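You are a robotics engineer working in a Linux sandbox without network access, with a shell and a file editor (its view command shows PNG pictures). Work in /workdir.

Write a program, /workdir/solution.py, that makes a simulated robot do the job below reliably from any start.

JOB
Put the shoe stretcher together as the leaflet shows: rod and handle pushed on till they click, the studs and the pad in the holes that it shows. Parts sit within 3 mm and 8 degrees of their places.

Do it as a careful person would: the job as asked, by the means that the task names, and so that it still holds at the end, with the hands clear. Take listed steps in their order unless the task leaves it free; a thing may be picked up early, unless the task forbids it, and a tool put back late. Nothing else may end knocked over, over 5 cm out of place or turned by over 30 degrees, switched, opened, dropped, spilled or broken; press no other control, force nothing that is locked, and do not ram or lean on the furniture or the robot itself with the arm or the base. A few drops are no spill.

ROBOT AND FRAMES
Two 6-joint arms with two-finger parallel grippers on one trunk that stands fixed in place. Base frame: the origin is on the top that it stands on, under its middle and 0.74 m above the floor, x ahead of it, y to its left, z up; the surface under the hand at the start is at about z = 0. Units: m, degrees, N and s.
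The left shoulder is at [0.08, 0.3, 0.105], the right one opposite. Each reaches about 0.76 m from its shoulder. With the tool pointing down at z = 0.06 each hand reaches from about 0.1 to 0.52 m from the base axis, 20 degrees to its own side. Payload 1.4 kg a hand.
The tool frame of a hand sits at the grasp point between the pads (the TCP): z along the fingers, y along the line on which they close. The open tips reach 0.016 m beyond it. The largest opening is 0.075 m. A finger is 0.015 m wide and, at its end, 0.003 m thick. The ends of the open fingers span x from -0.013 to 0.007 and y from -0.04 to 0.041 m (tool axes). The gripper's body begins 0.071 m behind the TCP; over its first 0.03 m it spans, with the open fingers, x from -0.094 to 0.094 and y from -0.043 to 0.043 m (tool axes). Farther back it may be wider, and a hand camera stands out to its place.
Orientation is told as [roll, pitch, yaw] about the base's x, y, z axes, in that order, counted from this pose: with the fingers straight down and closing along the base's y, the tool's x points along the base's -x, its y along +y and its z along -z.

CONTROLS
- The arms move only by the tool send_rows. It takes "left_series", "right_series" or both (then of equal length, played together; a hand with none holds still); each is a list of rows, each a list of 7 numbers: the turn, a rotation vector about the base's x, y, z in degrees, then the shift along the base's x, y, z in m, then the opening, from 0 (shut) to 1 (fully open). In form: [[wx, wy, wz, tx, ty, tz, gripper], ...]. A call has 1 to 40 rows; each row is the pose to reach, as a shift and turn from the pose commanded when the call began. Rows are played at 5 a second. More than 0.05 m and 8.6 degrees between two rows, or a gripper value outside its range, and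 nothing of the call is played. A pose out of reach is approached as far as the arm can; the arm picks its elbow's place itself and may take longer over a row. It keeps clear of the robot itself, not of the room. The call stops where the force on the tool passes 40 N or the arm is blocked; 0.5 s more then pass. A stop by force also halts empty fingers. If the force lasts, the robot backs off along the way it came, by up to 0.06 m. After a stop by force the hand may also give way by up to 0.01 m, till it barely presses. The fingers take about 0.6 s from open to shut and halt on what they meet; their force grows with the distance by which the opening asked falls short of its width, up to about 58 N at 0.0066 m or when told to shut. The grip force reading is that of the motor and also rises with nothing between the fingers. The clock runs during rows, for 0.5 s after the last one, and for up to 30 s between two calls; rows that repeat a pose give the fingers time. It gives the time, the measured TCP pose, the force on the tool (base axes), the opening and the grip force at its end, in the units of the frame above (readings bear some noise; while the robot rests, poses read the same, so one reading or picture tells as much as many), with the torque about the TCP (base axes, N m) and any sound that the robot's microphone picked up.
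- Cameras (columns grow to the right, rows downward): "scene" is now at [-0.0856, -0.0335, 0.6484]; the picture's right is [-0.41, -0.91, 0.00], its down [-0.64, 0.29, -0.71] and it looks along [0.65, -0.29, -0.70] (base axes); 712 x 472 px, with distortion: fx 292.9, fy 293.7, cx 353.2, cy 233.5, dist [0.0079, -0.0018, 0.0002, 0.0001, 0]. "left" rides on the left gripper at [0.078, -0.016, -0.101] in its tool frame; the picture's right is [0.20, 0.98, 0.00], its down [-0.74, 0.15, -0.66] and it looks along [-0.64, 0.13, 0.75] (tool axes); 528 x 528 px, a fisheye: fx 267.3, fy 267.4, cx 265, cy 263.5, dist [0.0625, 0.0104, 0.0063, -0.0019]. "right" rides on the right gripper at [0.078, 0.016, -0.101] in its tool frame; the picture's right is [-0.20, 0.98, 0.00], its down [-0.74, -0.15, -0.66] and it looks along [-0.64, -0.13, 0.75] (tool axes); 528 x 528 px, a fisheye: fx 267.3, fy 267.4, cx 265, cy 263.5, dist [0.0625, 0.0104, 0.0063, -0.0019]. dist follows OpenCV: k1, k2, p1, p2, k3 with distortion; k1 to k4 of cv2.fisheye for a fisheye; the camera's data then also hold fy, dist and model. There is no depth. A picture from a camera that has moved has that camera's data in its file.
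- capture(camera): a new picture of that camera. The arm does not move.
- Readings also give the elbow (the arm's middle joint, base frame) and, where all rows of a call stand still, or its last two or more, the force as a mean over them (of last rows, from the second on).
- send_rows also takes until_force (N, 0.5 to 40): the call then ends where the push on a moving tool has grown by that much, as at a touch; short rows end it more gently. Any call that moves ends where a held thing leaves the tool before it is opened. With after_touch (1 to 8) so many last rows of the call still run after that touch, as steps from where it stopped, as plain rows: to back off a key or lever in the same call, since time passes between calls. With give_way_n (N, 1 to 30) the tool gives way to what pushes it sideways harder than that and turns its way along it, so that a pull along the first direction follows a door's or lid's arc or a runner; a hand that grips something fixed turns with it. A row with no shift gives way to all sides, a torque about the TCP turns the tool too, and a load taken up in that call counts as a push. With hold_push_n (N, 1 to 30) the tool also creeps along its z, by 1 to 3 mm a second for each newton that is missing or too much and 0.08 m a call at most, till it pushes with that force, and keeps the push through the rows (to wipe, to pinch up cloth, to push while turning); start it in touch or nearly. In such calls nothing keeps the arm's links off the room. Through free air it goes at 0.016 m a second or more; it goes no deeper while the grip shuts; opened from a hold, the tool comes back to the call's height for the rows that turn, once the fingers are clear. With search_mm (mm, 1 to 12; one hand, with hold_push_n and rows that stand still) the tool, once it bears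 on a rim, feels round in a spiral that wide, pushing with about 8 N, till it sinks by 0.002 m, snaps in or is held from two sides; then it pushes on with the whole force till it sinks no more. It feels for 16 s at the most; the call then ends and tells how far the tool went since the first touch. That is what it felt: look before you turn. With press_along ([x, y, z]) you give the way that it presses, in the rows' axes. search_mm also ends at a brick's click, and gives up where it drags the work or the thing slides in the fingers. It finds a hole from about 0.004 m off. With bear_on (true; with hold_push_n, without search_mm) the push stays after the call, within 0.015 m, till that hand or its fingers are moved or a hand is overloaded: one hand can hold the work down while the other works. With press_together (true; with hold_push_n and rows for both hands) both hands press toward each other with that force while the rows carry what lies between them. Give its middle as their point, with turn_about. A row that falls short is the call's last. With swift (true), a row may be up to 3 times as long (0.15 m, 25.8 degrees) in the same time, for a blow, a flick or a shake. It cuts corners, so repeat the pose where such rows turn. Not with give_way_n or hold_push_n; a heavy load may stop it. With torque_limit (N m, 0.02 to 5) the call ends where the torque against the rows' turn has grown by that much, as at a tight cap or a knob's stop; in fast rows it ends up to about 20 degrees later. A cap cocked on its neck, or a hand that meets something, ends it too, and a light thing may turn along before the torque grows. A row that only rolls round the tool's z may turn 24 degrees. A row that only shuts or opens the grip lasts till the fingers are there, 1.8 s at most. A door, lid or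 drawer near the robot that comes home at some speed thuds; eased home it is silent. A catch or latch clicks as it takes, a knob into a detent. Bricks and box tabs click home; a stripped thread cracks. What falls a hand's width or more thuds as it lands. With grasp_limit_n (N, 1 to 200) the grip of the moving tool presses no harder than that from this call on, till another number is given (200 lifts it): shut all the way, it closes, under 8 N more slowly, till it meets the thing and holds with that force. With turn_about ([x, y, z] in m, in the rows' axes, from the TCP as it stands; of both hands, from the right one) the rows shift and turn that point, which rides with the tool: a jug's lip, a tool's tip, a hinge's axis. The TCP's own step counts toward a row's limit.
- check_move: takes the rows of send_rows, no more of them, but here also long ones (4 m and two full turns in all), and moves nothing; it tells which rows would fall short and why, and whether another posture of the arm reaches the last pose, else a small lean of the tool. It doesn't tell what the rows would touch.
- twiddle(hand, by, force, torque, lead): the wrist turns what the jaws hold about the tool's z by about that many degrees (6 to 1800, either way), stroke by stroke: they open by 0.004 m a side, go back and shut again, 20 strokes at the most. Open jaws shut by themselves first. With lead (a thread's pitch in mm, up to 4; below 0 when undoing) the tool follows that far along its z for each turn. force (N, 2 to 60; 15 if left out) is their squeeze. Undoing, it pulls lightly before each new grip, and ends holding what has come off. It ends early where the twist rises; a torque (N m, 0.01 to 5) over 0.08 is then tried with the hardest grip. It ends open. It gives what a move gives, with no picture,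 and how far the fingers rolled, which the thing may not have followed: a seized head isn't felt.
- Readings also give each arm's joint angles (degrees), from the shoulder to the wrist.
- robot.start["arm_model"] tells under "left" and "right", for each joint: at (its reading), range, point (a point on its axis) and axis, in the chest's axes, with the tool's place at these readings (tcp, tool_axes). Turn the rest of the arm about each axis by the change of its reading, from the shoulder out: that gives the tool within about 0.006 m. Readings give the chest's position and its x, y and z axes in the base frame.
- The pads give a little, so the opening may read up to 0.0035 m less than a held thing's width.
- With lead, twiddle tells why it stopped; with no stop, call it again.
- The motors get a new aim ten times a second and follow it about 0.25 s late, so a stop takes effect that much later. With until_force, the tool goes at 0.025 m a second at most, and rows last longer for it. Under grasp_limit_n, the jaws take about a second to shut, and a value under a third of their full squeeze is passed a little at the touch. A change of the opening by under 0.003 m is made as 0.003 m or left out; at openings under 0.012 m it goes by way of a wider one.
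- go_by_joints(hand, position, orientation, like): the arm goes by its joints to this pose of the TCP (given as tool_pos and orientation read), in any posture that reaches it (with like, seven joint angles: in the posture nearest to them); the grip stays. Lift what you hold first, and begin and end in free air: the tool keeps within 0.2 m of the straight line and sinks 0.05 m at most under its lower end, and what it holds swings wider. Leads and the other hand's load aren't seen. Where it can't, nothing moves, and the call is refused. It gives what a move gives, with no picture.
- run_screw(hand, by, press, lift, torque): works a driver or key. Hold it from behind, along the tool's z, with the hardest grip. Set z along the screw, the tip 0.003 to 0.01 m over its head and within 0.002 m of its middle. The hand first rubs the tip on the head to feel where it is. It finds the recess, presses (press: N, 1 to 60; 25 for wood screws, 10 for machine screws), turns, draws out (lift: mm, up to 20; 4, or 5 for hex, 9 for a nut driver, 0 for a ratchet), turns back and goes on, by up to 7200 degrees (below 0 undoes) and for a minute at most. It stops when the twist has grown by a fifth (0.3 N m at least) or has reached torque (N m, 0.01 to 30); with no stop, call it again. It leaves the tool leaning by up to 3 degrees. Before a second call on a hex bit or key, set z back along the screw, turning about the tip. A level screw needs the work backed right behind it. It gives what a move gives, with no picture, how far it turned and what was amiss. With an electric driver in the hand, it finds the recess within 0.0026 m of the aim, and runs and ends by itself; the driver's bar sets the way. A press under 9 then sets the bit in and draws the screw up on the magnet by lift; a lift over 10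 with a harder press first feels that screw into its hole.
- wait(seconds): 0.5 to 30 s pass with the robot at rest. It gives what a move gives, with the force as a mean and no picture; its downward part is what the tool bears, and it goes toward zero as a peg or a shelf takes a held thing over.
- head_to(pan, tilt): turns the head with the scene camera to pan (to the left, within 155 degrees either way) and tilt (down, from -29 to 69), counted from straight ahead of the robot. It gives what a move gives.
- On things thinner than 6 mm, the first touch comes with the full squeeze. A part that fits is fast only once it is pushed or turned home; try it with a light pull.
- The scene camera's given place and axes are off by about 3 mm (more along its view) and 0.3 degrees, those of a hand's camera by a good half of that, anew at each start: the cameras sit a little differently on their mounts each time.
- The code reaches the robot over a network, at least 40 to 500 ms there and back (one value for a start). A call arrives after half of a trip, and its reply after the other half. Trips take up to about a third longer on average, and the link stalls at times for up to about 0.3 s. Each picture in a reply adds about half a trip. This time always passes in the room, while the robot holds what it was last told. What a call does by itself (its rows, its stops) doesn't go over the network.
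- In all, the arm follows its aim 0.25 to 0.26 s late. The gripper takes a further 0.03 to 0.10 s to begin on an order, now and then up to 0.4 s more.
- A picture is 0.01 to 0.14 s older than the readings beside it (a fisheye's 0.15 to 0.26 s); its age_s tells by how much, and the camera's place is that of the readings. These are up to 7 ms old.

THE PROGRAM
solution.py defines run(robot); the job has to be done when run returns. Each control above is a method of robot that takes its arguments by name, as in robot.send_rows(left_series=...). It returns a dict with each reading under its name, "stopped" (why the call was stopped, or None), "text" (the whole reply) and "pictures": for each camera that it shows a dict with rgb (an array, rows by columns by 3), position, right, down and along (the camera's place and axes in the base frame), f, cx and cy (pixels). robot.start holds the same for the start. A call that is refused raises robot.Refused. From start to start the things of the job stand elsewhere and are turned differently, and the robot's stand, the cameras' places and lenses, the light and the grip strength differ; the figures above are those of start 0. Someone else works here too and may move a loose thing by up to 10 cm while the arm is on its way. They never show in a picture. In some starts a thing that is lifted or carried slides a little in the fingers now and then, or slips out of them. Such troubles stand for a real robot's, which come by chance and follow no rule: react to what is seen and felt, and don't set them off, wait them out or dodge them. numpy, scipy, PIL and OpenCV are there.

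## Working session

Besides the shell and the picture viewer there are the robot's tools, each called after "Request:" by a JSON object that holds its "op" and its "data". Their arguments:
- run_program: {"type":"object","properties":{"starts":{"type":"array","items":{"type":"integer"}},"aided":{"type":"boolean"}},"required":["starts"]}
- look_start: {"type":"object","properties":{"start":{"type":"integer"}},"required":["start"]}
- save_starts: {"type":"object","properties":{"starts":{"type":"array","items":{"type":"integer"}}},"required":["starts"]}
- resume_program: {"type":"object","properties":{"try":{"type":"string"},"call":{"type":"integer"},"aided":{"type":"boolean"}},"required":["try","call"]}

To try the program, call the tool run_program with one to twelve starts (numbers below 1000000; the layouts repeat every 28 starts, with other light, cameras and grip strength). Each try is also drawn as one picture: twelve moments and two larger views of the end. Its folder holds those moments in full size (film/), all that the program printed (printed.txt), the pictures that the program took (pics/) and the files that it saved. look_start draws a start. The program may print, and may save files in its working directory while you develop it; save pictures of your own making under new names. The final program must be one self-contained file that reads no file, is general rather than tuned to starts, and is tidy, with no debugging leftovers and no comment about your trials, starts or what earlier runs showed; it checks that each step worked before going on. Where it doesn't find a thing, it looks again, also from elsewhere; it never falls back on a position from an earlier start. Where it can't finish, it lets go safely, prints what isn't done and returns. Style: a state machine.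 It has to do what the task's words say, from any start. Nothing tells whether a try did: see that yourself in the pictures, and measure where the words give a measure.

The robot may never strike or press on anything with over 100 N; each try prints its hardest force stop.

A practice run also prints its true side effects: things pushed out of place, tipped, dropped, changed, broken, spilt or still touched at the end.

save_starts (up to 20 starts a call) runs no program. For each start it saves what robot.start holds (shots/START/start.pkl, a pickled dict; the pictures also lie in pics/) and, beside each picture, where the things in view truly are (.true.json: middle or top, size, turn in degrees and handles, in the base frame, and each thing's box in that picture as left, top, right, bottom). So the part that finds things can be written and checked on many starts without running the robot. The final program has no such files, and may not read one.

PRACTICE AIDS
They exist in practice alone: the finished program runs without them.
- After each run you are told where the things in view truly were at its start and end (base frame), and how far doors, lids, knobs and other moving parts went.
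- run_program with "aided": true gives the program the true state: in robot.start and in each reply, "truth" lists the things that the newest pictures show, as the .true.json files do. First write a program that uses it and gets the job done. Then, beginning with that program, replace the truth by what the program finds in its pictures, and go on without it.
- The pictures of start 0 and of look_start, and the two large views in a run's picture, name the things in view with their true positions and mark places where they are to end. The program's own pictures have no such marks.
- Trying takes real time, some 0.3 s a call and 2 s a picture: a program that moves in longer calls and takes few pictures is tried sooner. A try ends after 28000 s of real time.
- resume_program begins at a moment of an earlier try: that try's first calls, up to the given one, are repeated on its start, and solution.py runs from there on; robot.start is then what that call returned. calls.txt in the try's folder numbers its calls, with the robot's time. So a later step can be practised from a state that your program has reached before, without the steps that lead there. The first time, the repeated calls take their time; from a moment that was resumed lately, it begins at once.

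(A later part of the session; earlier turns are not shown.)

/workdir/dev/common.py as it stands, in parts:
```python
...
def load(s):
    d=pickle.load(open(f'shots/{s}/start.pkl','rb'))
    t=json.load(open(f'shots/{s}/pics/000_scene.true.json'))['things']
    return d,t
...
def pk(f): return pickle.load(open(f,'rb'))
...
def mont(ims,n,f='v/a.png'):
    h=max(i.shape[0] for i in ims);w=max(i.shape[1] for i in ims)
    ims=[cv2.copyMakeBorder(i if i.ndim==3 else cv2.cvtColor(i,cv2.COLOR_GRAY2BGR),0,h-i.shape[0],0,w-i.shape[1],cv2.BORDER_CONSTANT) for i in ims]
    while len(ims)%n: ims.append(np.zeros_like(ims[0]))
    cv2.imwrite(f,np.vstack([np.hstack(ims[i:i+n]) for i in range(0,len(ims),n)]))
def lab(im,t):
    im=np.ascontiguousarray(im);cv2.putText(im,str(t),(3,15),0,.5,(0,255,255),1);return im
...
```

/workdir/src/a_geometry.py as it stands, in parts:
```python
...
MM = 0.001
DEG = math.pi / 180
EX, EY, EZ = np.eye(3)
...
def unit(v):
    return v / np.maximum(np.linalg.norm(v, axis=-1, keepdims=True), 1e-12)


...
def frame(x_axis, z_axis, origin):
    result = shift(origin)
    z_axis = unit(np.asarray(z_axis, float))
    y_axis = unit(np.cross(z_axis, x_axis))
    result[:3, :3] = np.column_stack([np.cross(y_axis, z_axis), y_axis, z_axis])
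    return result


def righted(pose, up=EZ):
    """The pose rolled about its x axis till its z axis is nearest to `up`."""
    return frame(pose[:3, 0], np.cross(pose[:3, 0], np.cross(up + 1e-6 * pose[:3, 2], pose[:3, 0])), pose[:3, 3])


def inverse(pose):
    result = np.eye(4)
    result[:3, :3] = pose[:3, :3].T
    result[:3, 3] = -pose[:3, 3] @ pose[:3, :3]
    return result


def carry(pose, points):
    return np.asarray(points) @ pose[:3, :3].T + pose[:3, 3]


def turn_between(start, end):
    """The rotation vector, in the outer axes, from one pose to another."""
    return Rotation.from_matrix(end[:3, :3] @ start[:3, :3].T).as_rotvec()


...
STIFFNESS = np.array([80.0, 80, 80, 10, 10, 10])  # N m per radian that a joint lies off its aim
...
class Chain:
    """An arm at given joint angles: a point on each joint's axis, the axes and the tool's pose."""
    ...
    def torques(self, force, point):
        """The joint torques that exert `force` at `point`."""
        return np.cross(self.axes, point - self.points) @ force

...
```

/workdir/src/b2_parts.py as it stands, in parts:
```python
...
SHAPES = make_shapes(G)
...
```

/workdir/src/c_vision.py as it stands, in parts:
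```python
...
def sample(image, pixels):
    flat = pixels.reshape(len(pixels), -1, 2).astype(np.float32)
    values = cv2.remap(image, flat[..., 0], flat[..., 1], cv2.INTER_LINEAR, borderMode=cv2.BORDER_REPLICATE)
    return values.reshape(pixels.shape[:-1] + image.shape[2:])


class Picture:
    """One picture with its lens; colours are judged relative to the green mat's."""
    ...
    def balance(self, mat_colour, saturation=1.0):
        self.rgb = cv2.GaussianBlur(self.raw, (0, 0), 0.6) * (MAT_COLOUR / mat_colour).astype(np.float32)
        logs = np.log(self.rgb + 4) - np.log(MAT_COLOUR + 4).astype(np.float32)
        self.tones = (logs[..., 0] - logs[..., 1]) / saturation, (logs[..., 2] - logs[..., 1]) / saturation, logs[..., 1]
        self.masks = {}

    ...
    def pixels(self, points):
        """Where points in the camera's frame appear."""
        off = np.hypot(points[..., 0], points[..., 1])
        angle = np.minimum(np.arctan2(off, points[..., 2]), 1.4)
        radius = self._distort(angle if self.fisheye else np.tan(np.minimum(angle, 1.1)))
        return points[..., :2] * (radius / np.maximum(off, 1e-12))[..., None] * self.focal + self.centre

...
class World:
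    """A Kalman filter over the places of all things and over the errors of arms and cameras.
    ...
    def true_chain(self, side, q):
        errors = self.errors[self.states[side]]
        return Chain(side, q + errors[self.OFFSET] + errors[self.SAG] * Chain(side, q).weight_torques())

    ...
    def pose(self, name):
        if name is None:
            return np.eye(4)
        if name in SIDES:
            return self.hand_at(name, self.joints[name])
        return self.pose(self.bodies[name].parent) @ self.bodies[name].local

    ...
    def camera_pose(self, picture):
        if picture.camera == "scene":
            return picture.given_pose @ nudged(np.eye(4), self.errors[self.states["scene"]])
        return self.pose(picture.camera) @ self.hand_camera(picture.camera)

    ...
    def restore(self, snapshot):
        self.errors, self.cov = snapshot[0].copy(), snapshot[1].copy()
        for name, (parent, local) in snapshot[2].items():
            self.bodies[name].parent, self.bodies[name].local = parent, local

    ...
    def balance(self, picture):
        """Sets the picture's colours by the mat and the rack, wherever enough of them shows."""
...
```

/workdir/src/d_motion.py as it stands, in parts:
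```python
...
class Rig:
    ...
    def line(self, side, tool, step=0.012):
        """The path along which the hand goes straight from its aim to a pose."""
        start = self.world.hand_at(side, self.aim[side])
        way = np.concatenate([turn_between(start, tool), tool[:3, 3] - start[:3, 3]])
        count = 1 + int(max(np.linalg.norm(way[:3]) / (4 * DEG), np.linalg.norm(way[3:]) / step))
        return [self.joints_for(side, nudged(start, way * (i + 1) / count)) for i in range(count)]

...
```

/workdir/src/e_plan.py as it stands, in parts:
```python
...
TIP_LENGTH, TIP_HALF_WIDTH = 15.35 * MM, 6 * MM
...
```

```bash
cd /workdir && cat dev/ba.py | head -90; cat > dev/t23.py <<'EOF'
exec(open('/workdir/dev/load.py').read())
def world_at(f,when='after'):
    p=pk(f);d,_=load_start(0);w=World(d)
    snap,joints,opening,colours=pickle.loads(p['before'])
    w.restore(p['after'] if when=='after' else snap);w.joints=p['joints'];w.opening=opening;w.colours=colours;w.mount=p['mount']
    pic=Picture(p['camera'],p['reply']['pictures'][p['camera']]);w.balance(pic)
    return w,pic,p
if __name__=='__main__':
    ims=[]
    for f in sys.argv[1:]:
        r,i=f.split(':')
        w,pic,p=world_at(glob.glob('runs/%03d_*'%int(r))[0]+'/p%03d.pkl'%int(i))
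        cam=w.camera_pose(pic);R=w.pose('rod');eye=carry(inverse(R),cam[:3,3]);n=unit(np.cross(EX,eye*[0,1,1]))
        xs=np.arange(-.01,.155,.00015);ys=np.arange(-.012,.012,.00015)
        P=xs[None,:,None]*EX+ys[:,None,None]*n
        im=sample(pic.raw,pic.pixels(carry(inverse(cam)@R,P)))[...,::-1].clip(0,255)
        im=np.ascontiguousarray((255*(im/255)**.8).astype(np.uint8))
        for y in (-.004,.004):
            for x in range(0,1100,20): cv2.circle(im,(x,int((y+.012)/.00015)),1,(0,0,255),-1)
        cv2.line(im,(int(.153/.00015),0),(int(.153/.00015),40),(0,0,255))
        ims.append(lab(im,f))
    mont(ims,1)
EOF
python3 dev/t23.py 17:54 17:56 17:57 16:38 15:28 15:29 12:11 12:15 12:20; ls runs/015* runs/012*
```

```text
# bundle adjustment of shape parameters
exec(open('dev/load.py').read())
import copy
RealSolid=Solid
class Light:
    def __init__(s,corners,*a,**k): s.corners=np.asarray(corners,float)*MM
def light(G):
    global Solid
    Solid=Light
    try: return make_shapes(G)
    finally: Solid=RealSolid
d,t=load_start(2);w=World(d);seed(w,t)
names='mid toe1 toe3 toe4 toe5 pad1 stud1 stud2 rod1 rod2 sp1 sp2 ha1 ha2 he0 leaf1 leaf2 leaf4 he1 he2 he3'.split()
V=[]
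for n in names:
    p=pk('runs/004_start2/'+n+'.pkl');w.take_readings(p['read']);pic=Picture('right',p);w.balance(pic)
    if n=='mid':s=w.snapshot();w.fit(pic,['board','rack'],(40,30,20,10,5));w.cov=s[1]*1
    w.fit(pic,[b.name for b in w.known()]);V.append(dict(n=n,pic=pic,read=p['read'],cam=w.camera_pose(pic),cam0=w.camera_pose(pic)))
B={b.name:w.pose(b.name) for b in w.known()};BN=list(B)
for n in BN: w.bodies[n].parent=None
keys=[(k,i) for k in G for i in range(len(G[k])) if not(k=='toe_x' and 0<i<8) and not (k=='heel_x' and 0<i<6)]
G0=copy.deepcopy(G);B0=dict(B)
def setup(v):
    w.take_readings(v['read']);w.errors[w.states['right']][w.SEAT]=0
    w.mount['right']=MOUNT
    e=w.errors[w.states['right']];e[w.SLACK]=0
    want=v['cam']@inverse(MOUNT);D=inverse(w.pose('right'))@want;e[w.SLACK]=np.r_[turn_between(np.eye(4),D),D[:3,3]]
FIX=[('axis',0),('rack',1),('rack',2),('rod',0),('rod',1)]
MOUNT=w.hand_camera('right')
for it,reach in enumerate([6,5,4,3,3,2.5,2.5,2.5]):
    S=make_shapes(G)
    for n in BN: w.bodies[n].solids=S[n];w.bodies[n].local=B[n]
    N=6*len(V)+6*len(BN)+len(keys);H=np.zeros((N,N));g=np.zeros(N)
    L0=light(G);Ls=[]
    for k,i in keys:
        G2=copy.deepcopy(G);G2[k][i]+=.01;Ls.append(light(G2))
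    stats={}
    for vi,v in enumerate(V):
        setup(v);pic=v['pic'];cam=v['cam'];eye=cam[:3,3]
        for o in w.outlines(pic,BN):
            off,sure=w.measure(pic,o,np.ones((len(o.points),len(w.cov)))*100,reach)
            sc=pic.focal[0]/np.linalg.norm(o.points-eye,axis=1);J=np.zeros((len(off),N))
            J[:,6*vi:6*vi+6]=-sc[:,None]*np.hstack([np.cross(o.points-eye,o.normals),o.normals])
            bi=6*len(V)+6*BN.index(o.body);P=B[o.body]
            J[:,bi:bi+6]=sc[:,None]*np.hstack([np.cross(o.points-P[:3,3],o.normals),o.normals])
            si=S[o.body].index(o.solid);nl=o.normals@P[:3,:3];C=L0[o.body][si].corners
            # the two corners of the outline edge
            h=nl@C.T;pl=carry(inverse(P),o.points);near=h>h.max(1,keepdims=True)-2e-6
            wt=near/(np.linalg.norm(pl[:,None]-C,axis=2)+1e-7);wt/=wt.sum(1,keepdims=True)
            for j,L in enumerate(Ls):
                dC=(L[o.body][si].corners-C)/.01
                if np.abs(dC).max()>0: J[:,N-len(keys)+j]=sc*((nl@dC.T)*wt).sum(1)
            noise=np.hypot(.5,o.solid.roughness*sc*.6);W=sure/noise**2/(1+(off/(reach/3))**2)
            H+=J.T@(W[:,None]*J);g+=J.T@(W*off)
            stats.setdefault((o.body,si),[]).append(np.c_[off,sure])
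    for vi,v in enumerate(V):
        sp=np.array([.4*DEG]*3+[1.5*MM]*3);i=np.arange(6*vi,6*vi+6);H[i,i]+=1/sp**2;g[i]-=np.r_[turn_between(v['cam0'],v['cam']),v['cam'][:3,3]-v['cam0'][:3,3]]/sp**2
    for b,n in enumerate(BN):
        sp=np.array([.3*DEG,.3*DEG,3*DEG,3*MM,3*MM,1*MM]);i=np.arange(6)+6*len(V)+6*b
        if n in('board','rack','toe','heel'):sp[[0,1]]=.01*DEG;sp[5]=.01*MM
        if n in('rod','spacer','handle'):sp[[0,1]]=.1*DEG
        H[i,i]+=1/sp**2;g[i]-=np.r_[turn_between(B0[n],B[n]),B[n][:3,3]-B0[n][:3,3]]/sp**2
    for j,(k,i) in enumerate(keys):
        sp=.3 if k=='toe_n' else .01 if (k,i) in FIX else 2.;m=N-len(keys)+j;H[m,m]+=1/sp**2;g[m]-=(G[k][i]-G0[k][i])/sp**2
    x=np.linalg.solve(H,g)
    for vi,v in enumerate(V):v['cam']=nudged(v['cam'],x[6*vi:6*vi+6])
    for b,n in enumerate(BN):B[n]=nudged(B[n],x[6*len(V)+6*b:][:6])
    for j,(k,i) in enumerate(keys):G[k][i]=round(G[k][i]+x[N-len(keys)+j],2)
for k,v in stats.items():
    v=np.vstack(v);ok=v[:,1]>0;print(k,len(v),'%.2f %.2f %.2f'%(ok.mean(),v[ok,0].mean() if ok.any() else 0,v[ok,0].std() if ok.any() else 0))
for k in G:print(k,[float(v) for v in G[k]])
for n in BN:P=inverse(B['board'])@B[n];print(n,P[:3,3]*1e3,turn_between(np.eye(4),P)/DEG)
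json.dump({k:[float(x) for x in v] for k,v in G.items()},open('dev/G_new.json','w'))
ims=[]
for v in V:
    if v['n'] in sys.argv[1:]:setup(v);ims.append(lab(overlay(w,v['pic'],k=2)[260:].copy(),v['n']))
mont(ims,2)
runs/012_start6:
calls.txt
ck_aligned.pkl
ck_entered.pkl
ck_held.pkl
film
film.png
o001.jpg
o002.jpg
o003.jpg
o004.jpg
o005.jpg
o006.jpg
o007.jpg
o008.jpg
o009.jpg
o010.jpg
o011.jpg
o012.jpg
o013.jpg
o014.jpg
o015.jpg
o016.jpg
o017.jpg
o018.jpg
p001.pkl
p002.pkl
p003.pkl
p004.pkl
p005.pkl
p006.pkl
p007.pkl
p008.pkl
p009.pkl
p010.pkl
p011.pkl
p012.pkl
p013.pkl
p014.pkl
p015.pkl
p016.pkl
p017.pkl
p018.pkl
pics
printed.txt
solution.py

runs/015_start6:
calls.txt
ck_aligned.pkl
ck_entered.pkl
ck_rod.pkl
film
film.png
o022.jpg
o023.jpg
o024.jpg
o025.jpg
o026.jpg
o027.jpg
o028.jpg
o029.jpg
o030.jpg
o031.jpg
o032.jpg
o033.jpg
o034.jpg
o035.jpg
o036.jpg
p022.pkl
p023.pkl
p024.pkl
p025.pkl
p026.pkl
p027.pkl
p028.pkl
p029.pkl
p030.pkl
p031.pkl
p032.pkl
p033.pkl
p034.pkl
p035.pkl
p036.pkl
pics
printed.txt
solution.pyTraceback (most recent call last):
  File "/workdir/dev/t23.py", line 12, in <module>
    w,pic,p=world_at(glob.glob('runs/%03d_*'%int(r))[0]+'/p%03d.pkl'%int(i))
            ~~~~~~~~^^^^^^^^^^^^^^^^^^^^^^^^^^^^^^^^^^^^^^^^^^^^^^^^^^^^^^^^
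  File "/workdir/dev/t23.py", line 3, in world_at
    p=pk(f);d,_=load_start(0);w=World(d)
  File "/workdir/dev/common.py", line 27, in pk
    def pk(f): return pickle.load(open(f,'rb'))
                                  ~~~~^^^^^^^^
FileNotFoundError: [Errno 2] No such file or directory: 'runs/012_start6/p020.pkl'
```

```bash
cd /workdir && python3 dev/t23.py 17:54 17:56 17:57 15:29 15:32 12:9 12:11 12:15
```

```text
(no output)
```

View /workdir/v/a.png

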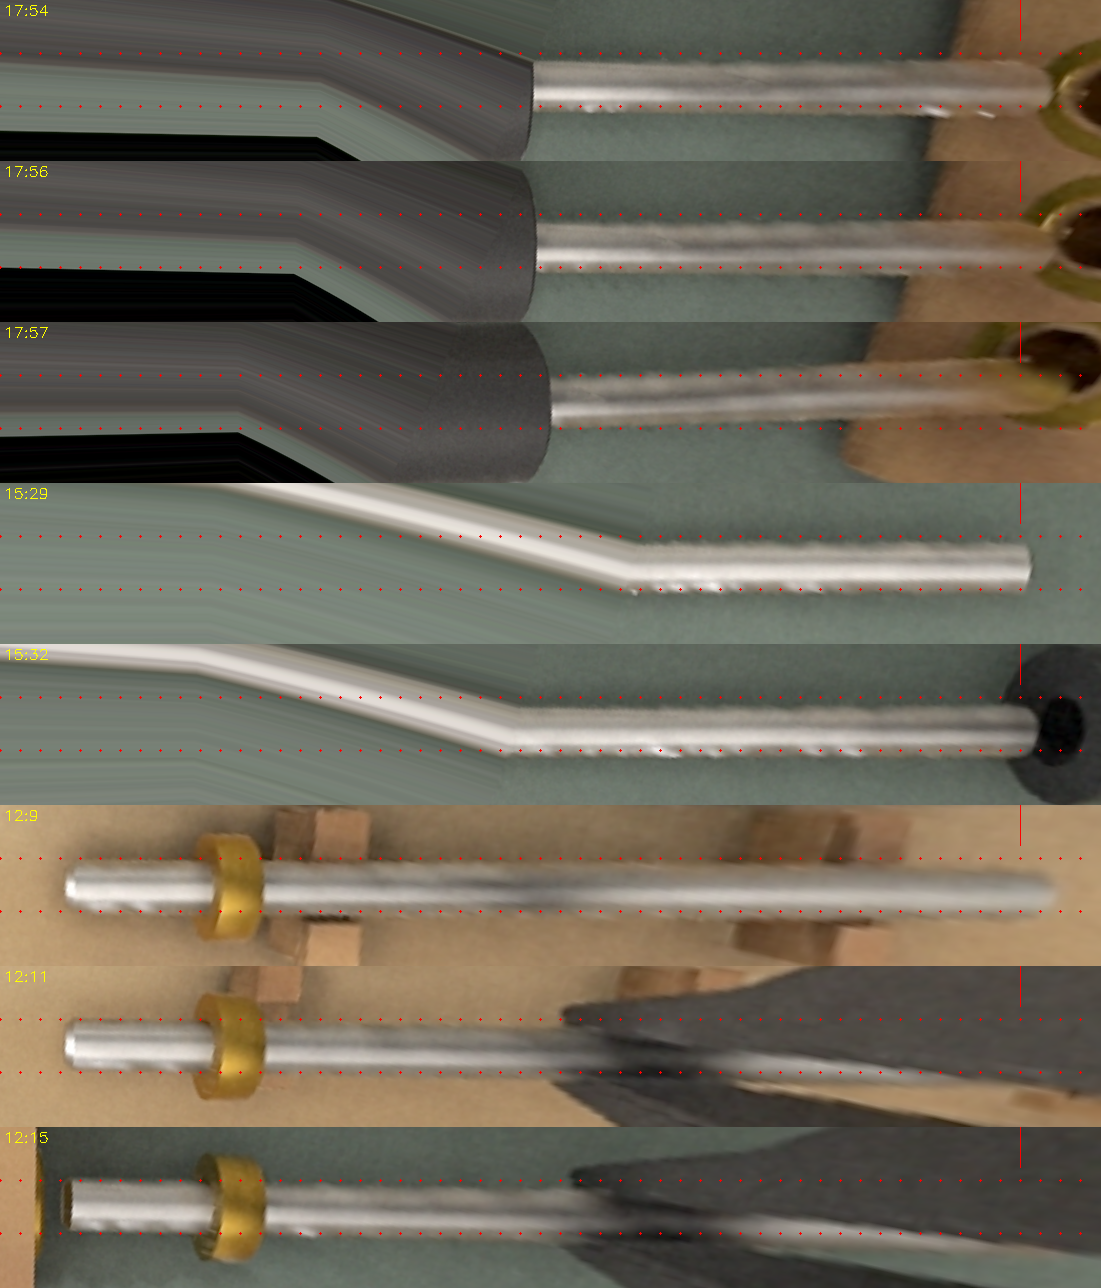

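```bash
cd /workdir && cat > dev/t24.py <<'EOF'
exec(open('/workdir/dev/t23.py').read().split("if __name__")[0])
ims=[]
for f in sys.argv[1:]:
    r,i,x0,x1=f.split(':')
    w,pic,p=world_at(glob.glob('runs/%03d_*'%int(r))[0]+'/p%03d.pkl'%int(i))
    cam=w.camera_pose(pic);R=righted(w.pose('rod'));eye=carry(inverse(R),cam[:3,3]);n=unit(np.cross(EX,eye*[0,1,1]))
    xs=np.arange(int(x0),int(x1),.5)*MM;ys=np.arange(-.008,.008,.00004)
    P=xs[None,:,None]*EX+ys[:,None,None]*n
    px=pic.pixels(carry(inverse(cam)@R,P))
    im=np.full((300,400,3),255,np.uint8)
    for v in range(-8,9): cv2.line(im,(200+25*v,0),(200+25*v,300),(220,220,220) if v%4 else (150,150,150))
    cv2.line(im,(0,220),(400,220),(150,150,150))
    for t,c,k in zip(pic.tones,((0,0,255),(255,0,0),(0,140,0)),(400,400,200)):
        v=sample(np.ascontiguousarray(t,np.float32),px).mean(1)
        cv2.polylines(im,[np.c_[np.arange(len(v)),220-k*v*(-1 if c==(255,0,0) else 1)].astype(np.int32)],False,c)
    cv2.putText(im,f+' side %.0f'%(math.atan2(eye[1],eye[2])/DEG),(3,15),0,.5,(0,0,0));ims.append(im)
mont(ims,4)
EOF
python3 dev/t24.py 17:54:85:110 17:56:100:125 17:56:132:140 15:29:110:140 15:32:110:135 12:9:50:90 12:9:3:17 12:11:35:55 12:15:3:17 12:15:30:55 15:22:40:100 16:38:90:130
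```

```text
(no output)
```

View /workdir/v/a.png

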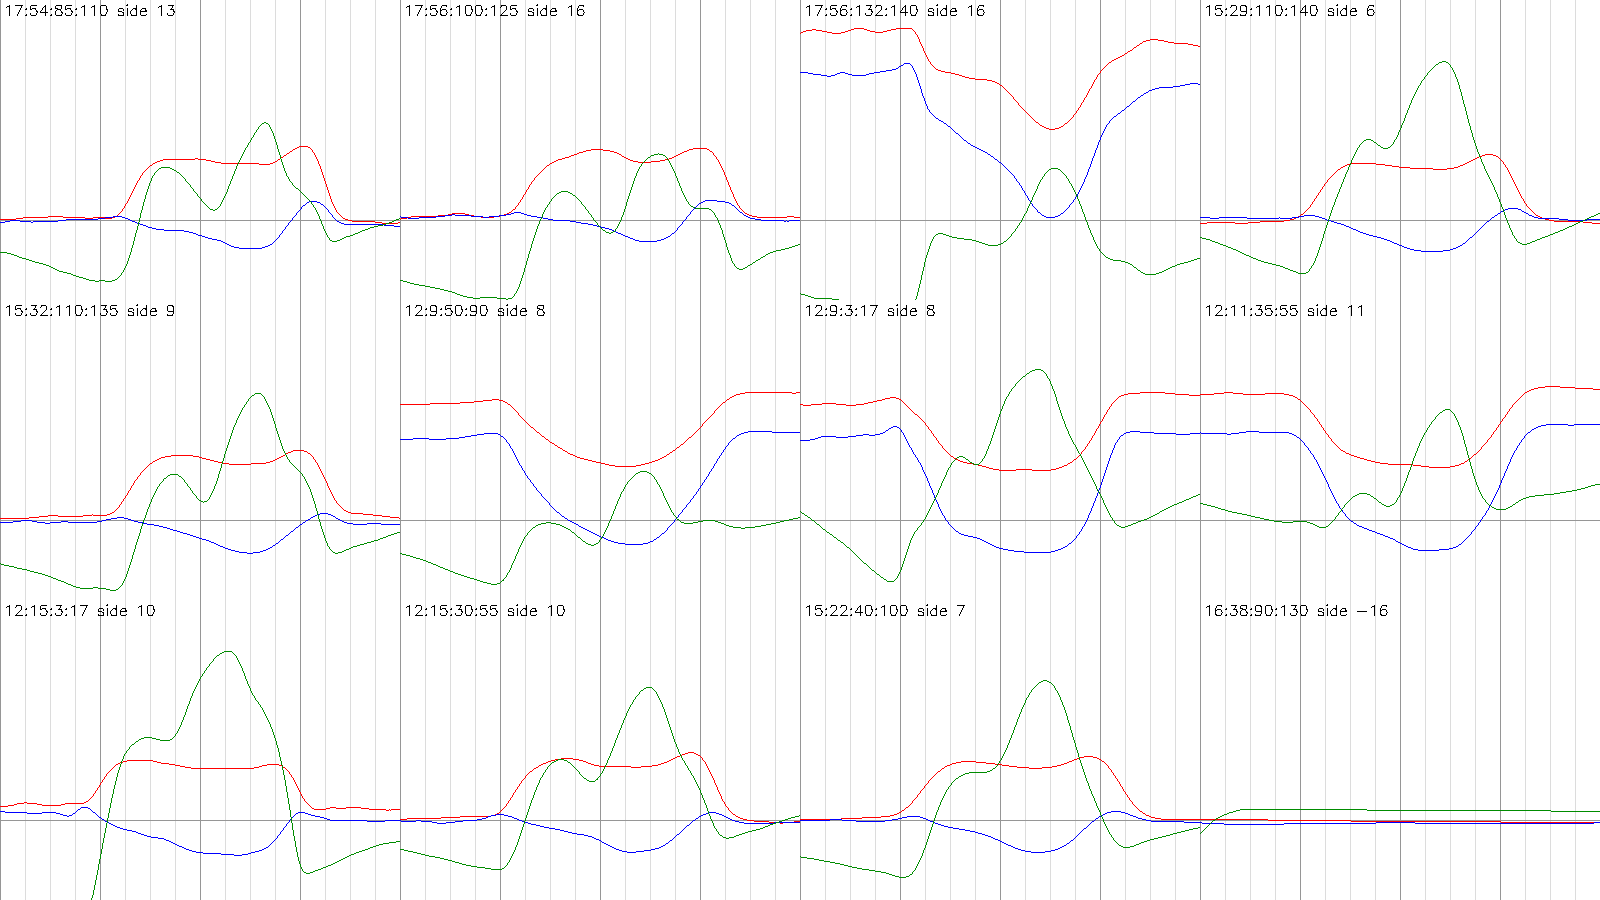

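```bash
cd /workdir && cat > dev/t25.py <<'EOF'
exec(open('/workdir/dev/t23.py').read().split("if __name__")[0])
ims=[]
for f in sys.argv[2:]:
    r,i=f.split(':')
    w,pic,p=world_at(glob.glob('runs/%03d_*'%int(r))[0]+'/p%03d.pkl'%int(i))
    cam=w.camera_pose(pic);name=sys.argv[1]
    c=carry(w.pose(name),SHAPES[name][0].centre);r=SHAPES[name][0].radius*1.25
    if f=='17:68': c=c+w.pose('toe')[:3,0]*.056
    V=frame(np.cross(c-cam[:3,3],EZ),c-cam[:3,3],c)
    g=np.linspace(-r,r,520);P=carry(V,np.stack([*np.meshgrid(g,g),np.zeros((520,520))],-1))
    im=sample(pic.raw,pic.pixels(carry(inverse(cam),P)))[...,::-1].clip(0,255)
    ims.append(lab((255*(im/255)**.8).astype(np.uint8),f))
mont(ims,3)
EOF
python3 dev/t25.py heel 17:40 17:42 17:44 17:54 17:68 17:73
```

```text
(no output)
```

View /workdir/v/a.png

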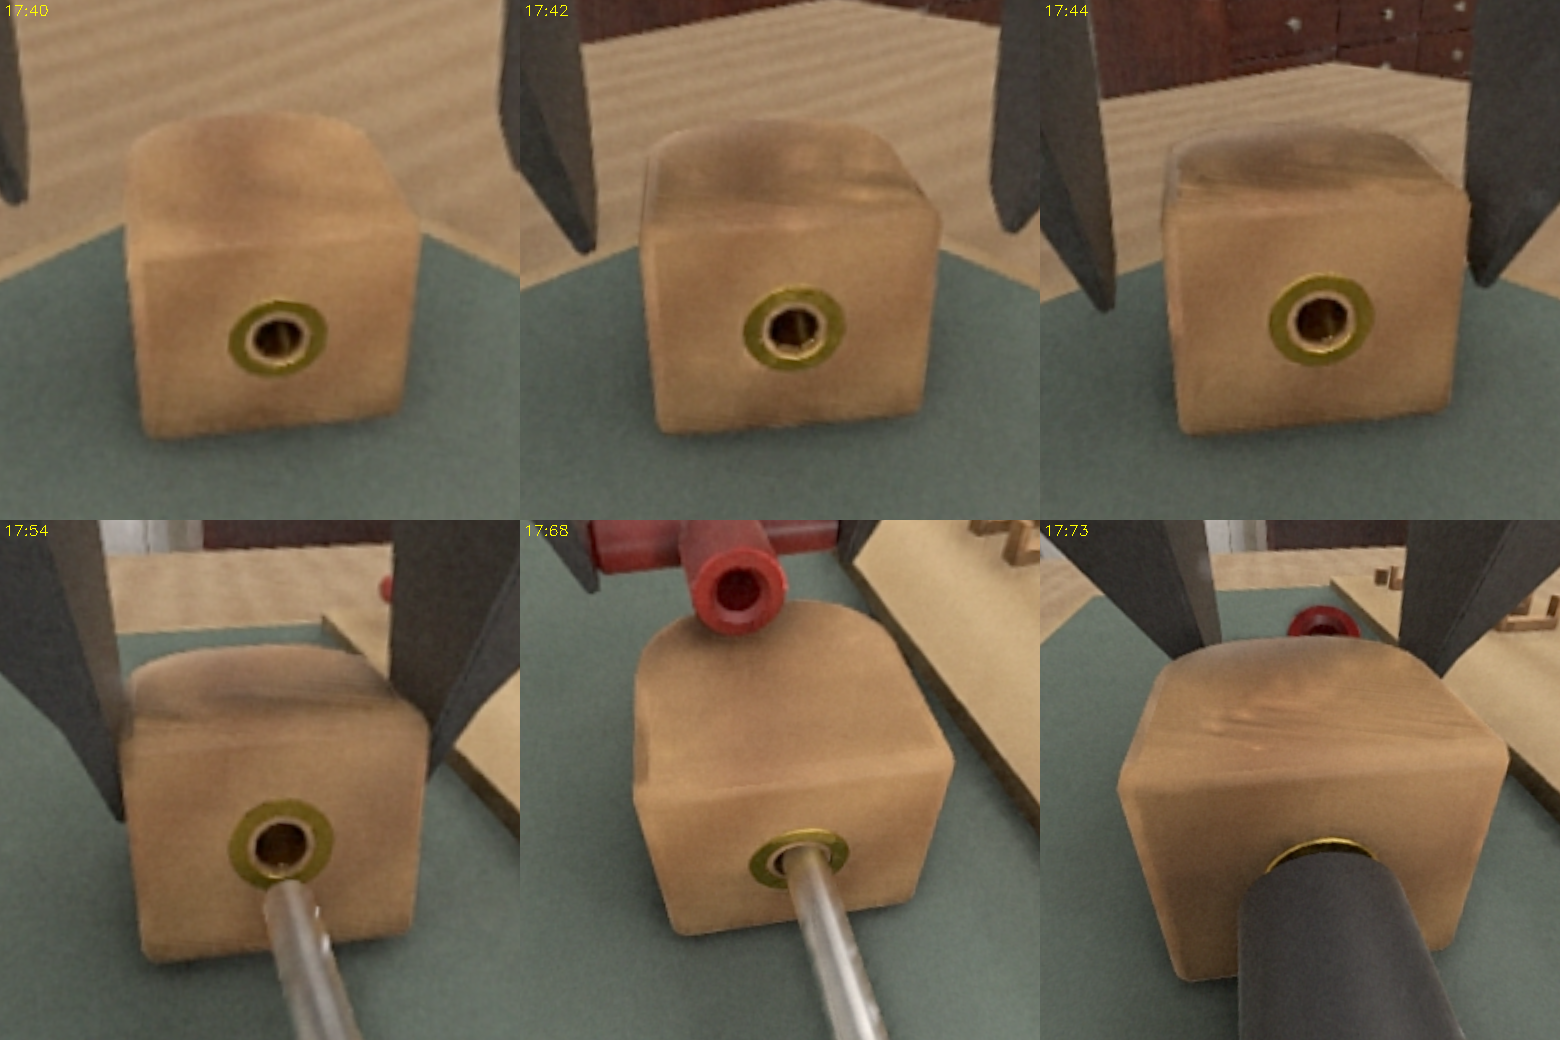

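```bash
cd /workdir && python3 - <<'EOF'
import json
for x in json.load(open('shots/6/pics/000_scene.true.json'))['things']: print(x['name'],x['size'],x.get('foot_top_z'))
for x in json.load(open('shots/0/pics/000_scene.true.json'))['things']: print({k:v for k,v in x.items() if k!='box'})
EOF
grep -n "look" runs/016*/printed.txt | cut -c1-150; ls runs/004*
```

```text
stretcher toe block [0.044, 0.078, 0.152] [0.009, 0.053]
length spacer [0.04, 0.024, 0.024] [0.022, 0.048]
stretcher heel block [0.055, 0.052, 0.046] [0.009, 0.055]
bunion stud [0.016, 0.016, 0.025] [0.019, 0.044]
bunion stud [0.016, 0.016, 0.025] [0.019, 0.044]
bunion stud [0.016, 0.016, 0.025] [0.019, 0.044]
instep pad [0.028, 0.028, 0.025] [0.019, 0.044]
stretcher rod [0.016, 0.016, 0.143] [0.024, 0.042]
parts rack [0.57, 0.12, 0.024] [0.009, 0.033]
shoe stretcher project board [0.6, 0.33, 0.009] [0.0, 0.009]
shoe stretcher leaflet [0.42, 0.193, 0.265] [0.0, 0.265]
{'name': 'stretcher toe block', 'centre': [0.373, -0.172, 0.031], 'size': [0.044, 0.078, 0.152], 'yaw': 126.0, 'tilt': 90, 'foot_top_z': [0.009, 0.053]}
{'name': 'length spacer', 'centre': [0.471, -0.468, 0.035], 'size': [0.04, 0.024, 0.024], 'yaw': -45.0, 'tilt': 5, 'foot_top_z': [0.022, 0.048]}
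{'name': 'stretcher heel block', 'centre': [0.661, -0.442, 0.032], 'size': [0.055, 0.052, 0.046], 'yaw': -80.0, 'tilt': 0, 'foot_top_z': [0.009, 0.055]}
{'name': 'bunion stud', 'centre': [0.178, -0.203, 0.032], 'size': [0.016, 0.016, 0.025], 'yaw': -45.0, 'tilt': 0, 'foot_top_z': [0.019, 0.044]}
{'name': 'bunion stud', 'centre': [0.212, -0.237, 0.032], 'size': [0.016, 0.016, 0.025], 'yaw': -45.0, 'tilt': 0, 'foot_top_z': [0.019, 0.044]}
{'name': 'bunion stud', 'centre': [0.246, -0.271, 0.032], 'size': [0.016, 0.016, 0.025], 'yaw': -45.0, 'tilt': 0, 'foot_top_z': [0.019, 0.044]}
{'name': 'instep pad', 'centre': [0.238, -0.178, 0.032], 'size': [0.028, 0.028, 0.025], 'yaw': -45.0, 'tilt': 0, 'foot_top_z': [0.019, 0.044]}
{'name': 'stretcher rod', 'centre': [0.366, -0.362, 0.033], 'size': [0.016, 0.016, 0.143], 'yaw': -135.0, 'tilt': 90, 'foot_top_z': [0.024, 0.042]}
{'name': 'stretcher handle', 'centre': [0.562, -0.525, 0.034], 'size': [0.018, 0.054, 0.034], 'yaw': 129.0, 'tilt': 90, 'foot_top_z': [0.025, 0.043]}
{'name': 'parts rack', 'centre': [0.383, -0.366, 0.021], 'size': [0.57, 0.12, 0.024], 'yaw': -45.0, 'tilt': 0, 'foot_top_z': [0.009, 0.033]}
{'name': 'shoe stretcher project board', 'centre': [0.446, -0.302, 0.005], 'size': [0.6, 0.33, 0.009], 'yaw': -45.0, 'tilt': 0, 'foot_top_z': [0.0, 0.009]}
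{'name': 'shoe stretcher leaflet', 'centre': [0.627, -0.068, 0.133], 'size': [0.42, 0.193, 0.265], 'yaw': -45.0, 'tilt': 0, 'foot_top_z': [0.0, 0.265]}
1:  look 37 [94] right board 1.00/96 rack 0.00/71 leaflet 1.00/47 toe 0.94/95 rod 0.80/44 spacer 0.94/54 right 0.86/112
4:  look 38 [96] right board 0.79/131 rack 0.03/33 leaflet 0.88/57 heel 0.28/132 handle 0.98/53 right 1.00/112
13:  look 39 [97] right board 0.98/125 rack 0.03/32 leaflet 0.98/56 heel 0.93/134 handle 0.98/52 right 1.00/112
15:  look 40 [100] right board 0.98/144 rack 0.00/24 leaflet 1.00/55 heel 0.75/95 handle 1.00/34 right 1.00/111
16:  look 41 [102] right board 0.99/146 rack 0.00/20 leaflet 0.94/53 heel 0.53/103 handle 0.83/18 right 1.00/111
17:  look 42 [104] right board 0.99/141 rack 0.00/13 leaflet 0.32/44 heel 0.58/118 right 1.00/111
18:  look 43 [106] right board 0.99/146 leaflet 0.35/43 heel 0.47/130 right 0.98/100
20:  look 44 [108] right board 0.99/138 leaflet 0.31/39 heel 0.50/132 right 1.00/101
22:  look 45 [110] right board 0.99/141 leaflet 0.31/42 heel 0.55/130 right 0.95/106
24:  look 46 [112] right board 0.99/136 leaflet 0.30/40 heel 0.49/130 right 1.00/107
27:  look 47 [115] right board 0.99/147 rack 0.00/9 leaflet 0.96/55 heel 0.65/123
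29:  look 48 [117] right board 0.98/87 rack 0.00/73 leaflet 1.00/49 heel 0.68/123 rod 0.63/113
31:  look 49 [119] right board 1.00/108 rack 0.02/66 leaflet 0.96/48 heel 0.65/115 rod 0.44/77 spacer 1.00/15
34:  look 50 [121] right board 1.00/109 rack 0.00/66 leaflet 1.00/49 heel 0.69/111 rod 0.51/76 spacer 1.00/29
37:  look 51 [123] right board 1.00/108 rack 0.02/65 leaflet 1.00/50 heel 0.68/111 rod 0.50/74 spacer 1.00/33
41:  look 52 [125] right board 1.00/109 rack 0.02/65 leaflet 1.00/54 heel 0.66/109 rod 0.30/112 spacer 0.95/38 handle 1.00/6
44:  look 53 [127] right board 1.00/106 rack 0.03/70 leaflet 1.00/56 heel 0.68/111 rod 0.30/54 spacer 0.43/68 handle 1.00/13
47:  look 54 [129] right board 1.00/107 rack 0.01/67 leaflet 0.94/67 toe 0.10/51 heel 0.62/84 spacer 0.12/69 handle 0.92/12
50:  look 55 [132] right board 1.00/110 rack 0.01/70 leaflet 0.98/48 toe 0.02/109 heel 0.86/97 spacer 0.00/43 handle 0.93/27 right 0.92/112
calls.txt
film
film.png
ha1.pkl
ha2.pkl
he0.pkl
he1.pkl
he2.pkl
he3.pkl
leaf1.pkl
leaf2.pkl
leaf4.pkl
mid.pkl
pad1.pkl
pics
printed.txt
rod1.pkl
rod2.pkl
solution.py
sp1.pkl
sp2.pkl
stud1.pkl
stud2.pkl
toe1.pkl
toe3.pkl
toe4.pkl
toe5.pkl
```

```bash
cd /workdir && cat > dev/t26.py <<'EOF'
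exec(open('/workdir/dev/load.py').read())
for f in ('runs/012_start6/ck_entered.pkl','runs/017_start6/ck_entered.pkl'):
    s=pk(f);d,_=load_start(0);w=World(d);w.restore(s['snap']);w.joints=s['joints'];aim=s['rig']['aim']
    axis=w.pose('toe')[:3,0];tips=carry(w.pose('left'),TIP_LENGTH*EZ);mouth=w.pose('toe' if '012' in f else 'handle')[:3,3]
    for F in (0,27,30):
        for side,sg,pt in (('right',-1,mouth),('left',1,tips)):
            a=aim[side]+w.true_chain(side,w.joints[side]).torques(sg*F*axis,pt)/STIFFNESS
            A,B=Chain(side,a).tool,Chain(side,w.joints[side]).tool
            print(f[5:8],F,side,'q',np.round(w.joints[side]/DEG),'dq',(a-w.joints[side])/DEG,'dp %.0f dr %.0f'%(np.linalg.norm(A[:3,3]-B[:3,3])/MM,np.linalg.norm(turn_between(A,B))/DEG))
EOF
python3 dev/t26.py; cut -c1-220 runs/013*/printed.txt
```

```text
012 0 right q [16. 30. 84. 60. 10. 62.] dq [ 0.08  0.01 -0.09  0.16 -0.34  0.13] dp 2 dr 0
012 0 left q [-59.   8. 127.  -1.  -8.  -7.] dq [0.07 3.49 2.75 9.   0.62 0.13] dp 79 dr 15
012 27 right q [16. 30. 84. 60. 10. 62.] dq [  6.9    0.68   2.74  19.43 -25.15   0.35] dp 151 dr 34
012 27 left q [-59.   8. 127.  -1.  -8.  -7.] dq [  1.38   1.75  -3.91 -24.2   -3.15   0.77] dp 125 dr 27
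012 30 right q [16. 30. 84. 60. 10. 62.] dq [  7.66   0.76   3.05  21.58 -27.91   0.37] dp 166 dr 38
012 30 left q [-59.   8. 127.  -1.  -8.  -7.] dq [  1.52   1.56  -4.65 -27.89  -3.57   0.84] dp 148 dr 31
017 0 right q [19. 25. 95. 47. 27. 63.] dq [ 0.36 -0.26 -0.47 -0.1  -0.47  0.11] dp 7 dr 1
017 0 left q [-58.   7. 125.   8.  -6.  -6.] dq [-0.12  3.85  2.59  6.17  0.22 -0.22] dp 67 dr 13
017 27 right q [19. 25. 95. 47. 27. 63.] dq [  7.12   0.34   2.02  15.46 -24.21   0.57] dp 140 dr 31
017 27 left q [-58.   7. 125.   8.  -6.  -6.] dq [  0.85   2.1   -4.16 -29.82  -3.17   0.26] dp 149 dr 32
017 30 right q [19. 25. 95. 47. 27. 63.] dq [  7.87   0.4    2.29  17.19 -26.85   0.62] dp 155 dr 34
017 30 left q [-58.   7. 125.   8.  -6.  -6.] dq [  0.96   1.9   -4.91 -33.82  -3.55   0.32] dp 172 dr 37
3 right [-5.3 -1.3 -0.4] [-0.2  1.3  0.3] [ 0.8 -1.1 -1.6] left [1.5 1.2 0.6] [ 0.1 -0.3  0.1] [-3.5 -0.2  9.9]
6 right [-6.7 -2.  -0.5] [-0.3  1.6  0.3] [ 5.6  2.1 -0.7] left [2.3 2.4 1. ] [ 0.2 -0.4  0.2] [-5.8  0.1 10.9]
9 right [-7.8 -2.2 -0.7] [-0.5  1.8  0.3] [ 7.1 -1.5 -2.4] left [3.2 3.2 1.9] [ 0.4 -0.6  0.4] [-9.9  0.8 10.1]
12 right [-9.3 -2.5 -0.4] [-0.6  2.1  0.4] [10.7 -0.9 -1.2] left [3.8 3.9 2.2] [ 0.6 -0.7  0.5] [-12.    2.    9.7]
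  look 19 [45] right board 1.00/103 rack 0.00/66 leaflet 1.00/65 toe 0.47/58 rod 0.39/80 spacer 0.86/14
12 at [-4.1 -0.4  1.6] tilt [ 0.4 -1.1] err [ 0.6 -5.9 -3. ] toe [ 5.2 -9.5 -1.3] toe on board [-68.   36.4  23.7] -0.2 F [6.9, -8.2, -1.2] [-7.1, 9.9, 9.7]
15 right [-7.7 -3.8  1.4] [-0.6  1.7  0.1] [12.3 -0.3 -0.8] left [4.6 4.5 3. ] [ 0.8 -0.9  0.6] [-13.2   1.5  11.3]
18 right [-8.9 -3.9  1.5] [-0.7  1.9  0.2] [16.7  0.1 -0.1] left [5.3 5.2 3.2] [ 0.9 -1.1  0.6] [-16.    1.9   9.3]
   [48] send_rows stopped=None heard: snap ["left joints allow a turn about the tool's z of", "right joints allow a turn about the tool's z of", 'heard']
21 right [-10.8  -4.2   1.3] [-0.7  2.3  0.1] [19.3  1.3 -0.9] left [6.1 5.9 3.8] [ 1.1 -1.3  0.8] [-18.8   1.3  10.3]
24 right [-12.1  -4.5   1.1] [-0.8  2.5  0.1] [21.  -0.5 -0.4] left [6.9 6.5 4.2] [ 1.1 -1.6  0.8] [-18.3   1.2   9.1]
27 right [-13.4  -4.5   1.1] [-0.9  2.8 -0. ] [23.5  1.  -0.5] left [7.7 7.4 4.8] [ 1.3 -1.7  0.8] [-25.5   2.2   7.7]
30 right [-14.4  -4.5   1.3] [-0.9  2.9 -0. ] [25.7 -0.9  0.5] left [8.7 7.9 5.2] [ 1.5 -1.9  0.7] [-29.1   2.5   9.8]
  look 20 [52] right board 1.00/101 rack 0.00/71 leaflet 0.64/66 toe 0.40/70 rod 0.27/66 spacer 0.56/9
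30 at [-12.    0.5   5.5] tilt [ 0.  -2.5] err [-5.  -5.7 -1.8] toe [  6.9 -11.6  -1.3] toe on board [-68.3  34.4  23.8] 0.3 F [17.4, -18.9, 0.5] [-18.7, 22.5, 9.8]
15 right [-10.1  -4.    2.3] [-0.9  2.2 -0.3] [13.7  1.3  0.1] left [5.1 3.8 2.3] [ 0.9 -1.1  0.4] [-16.1   2.6  11.1]
0 right [-3.4 -2.8  1.7] [-0.6  1.  -0.7] [-1.4 -2.3 -2. ] left [ 0.7 -2.2 -0.7] [ 0.   0.2 -0.2] [ 1.  -0.1  9.3]
  look 21 [55] right board 1.00/102 rack 0.00/67 leaflet 1.00/64 toe 0.90/68 rod 0.42/102 spacer 1.00/13
0 at [ 0.5 -0.6  1. ] tilt [ 0.7 -1.3] err [ 3.8 -5.3 -3.6] toe [ 3.2 -6.  -1.2] toe on board [-72.4  37.7  23.9] -1.3 F [-2.6, -0.7, -2.0] [0.6, -0.8, 9.3]
CHECKPOINT pushed call 55
```

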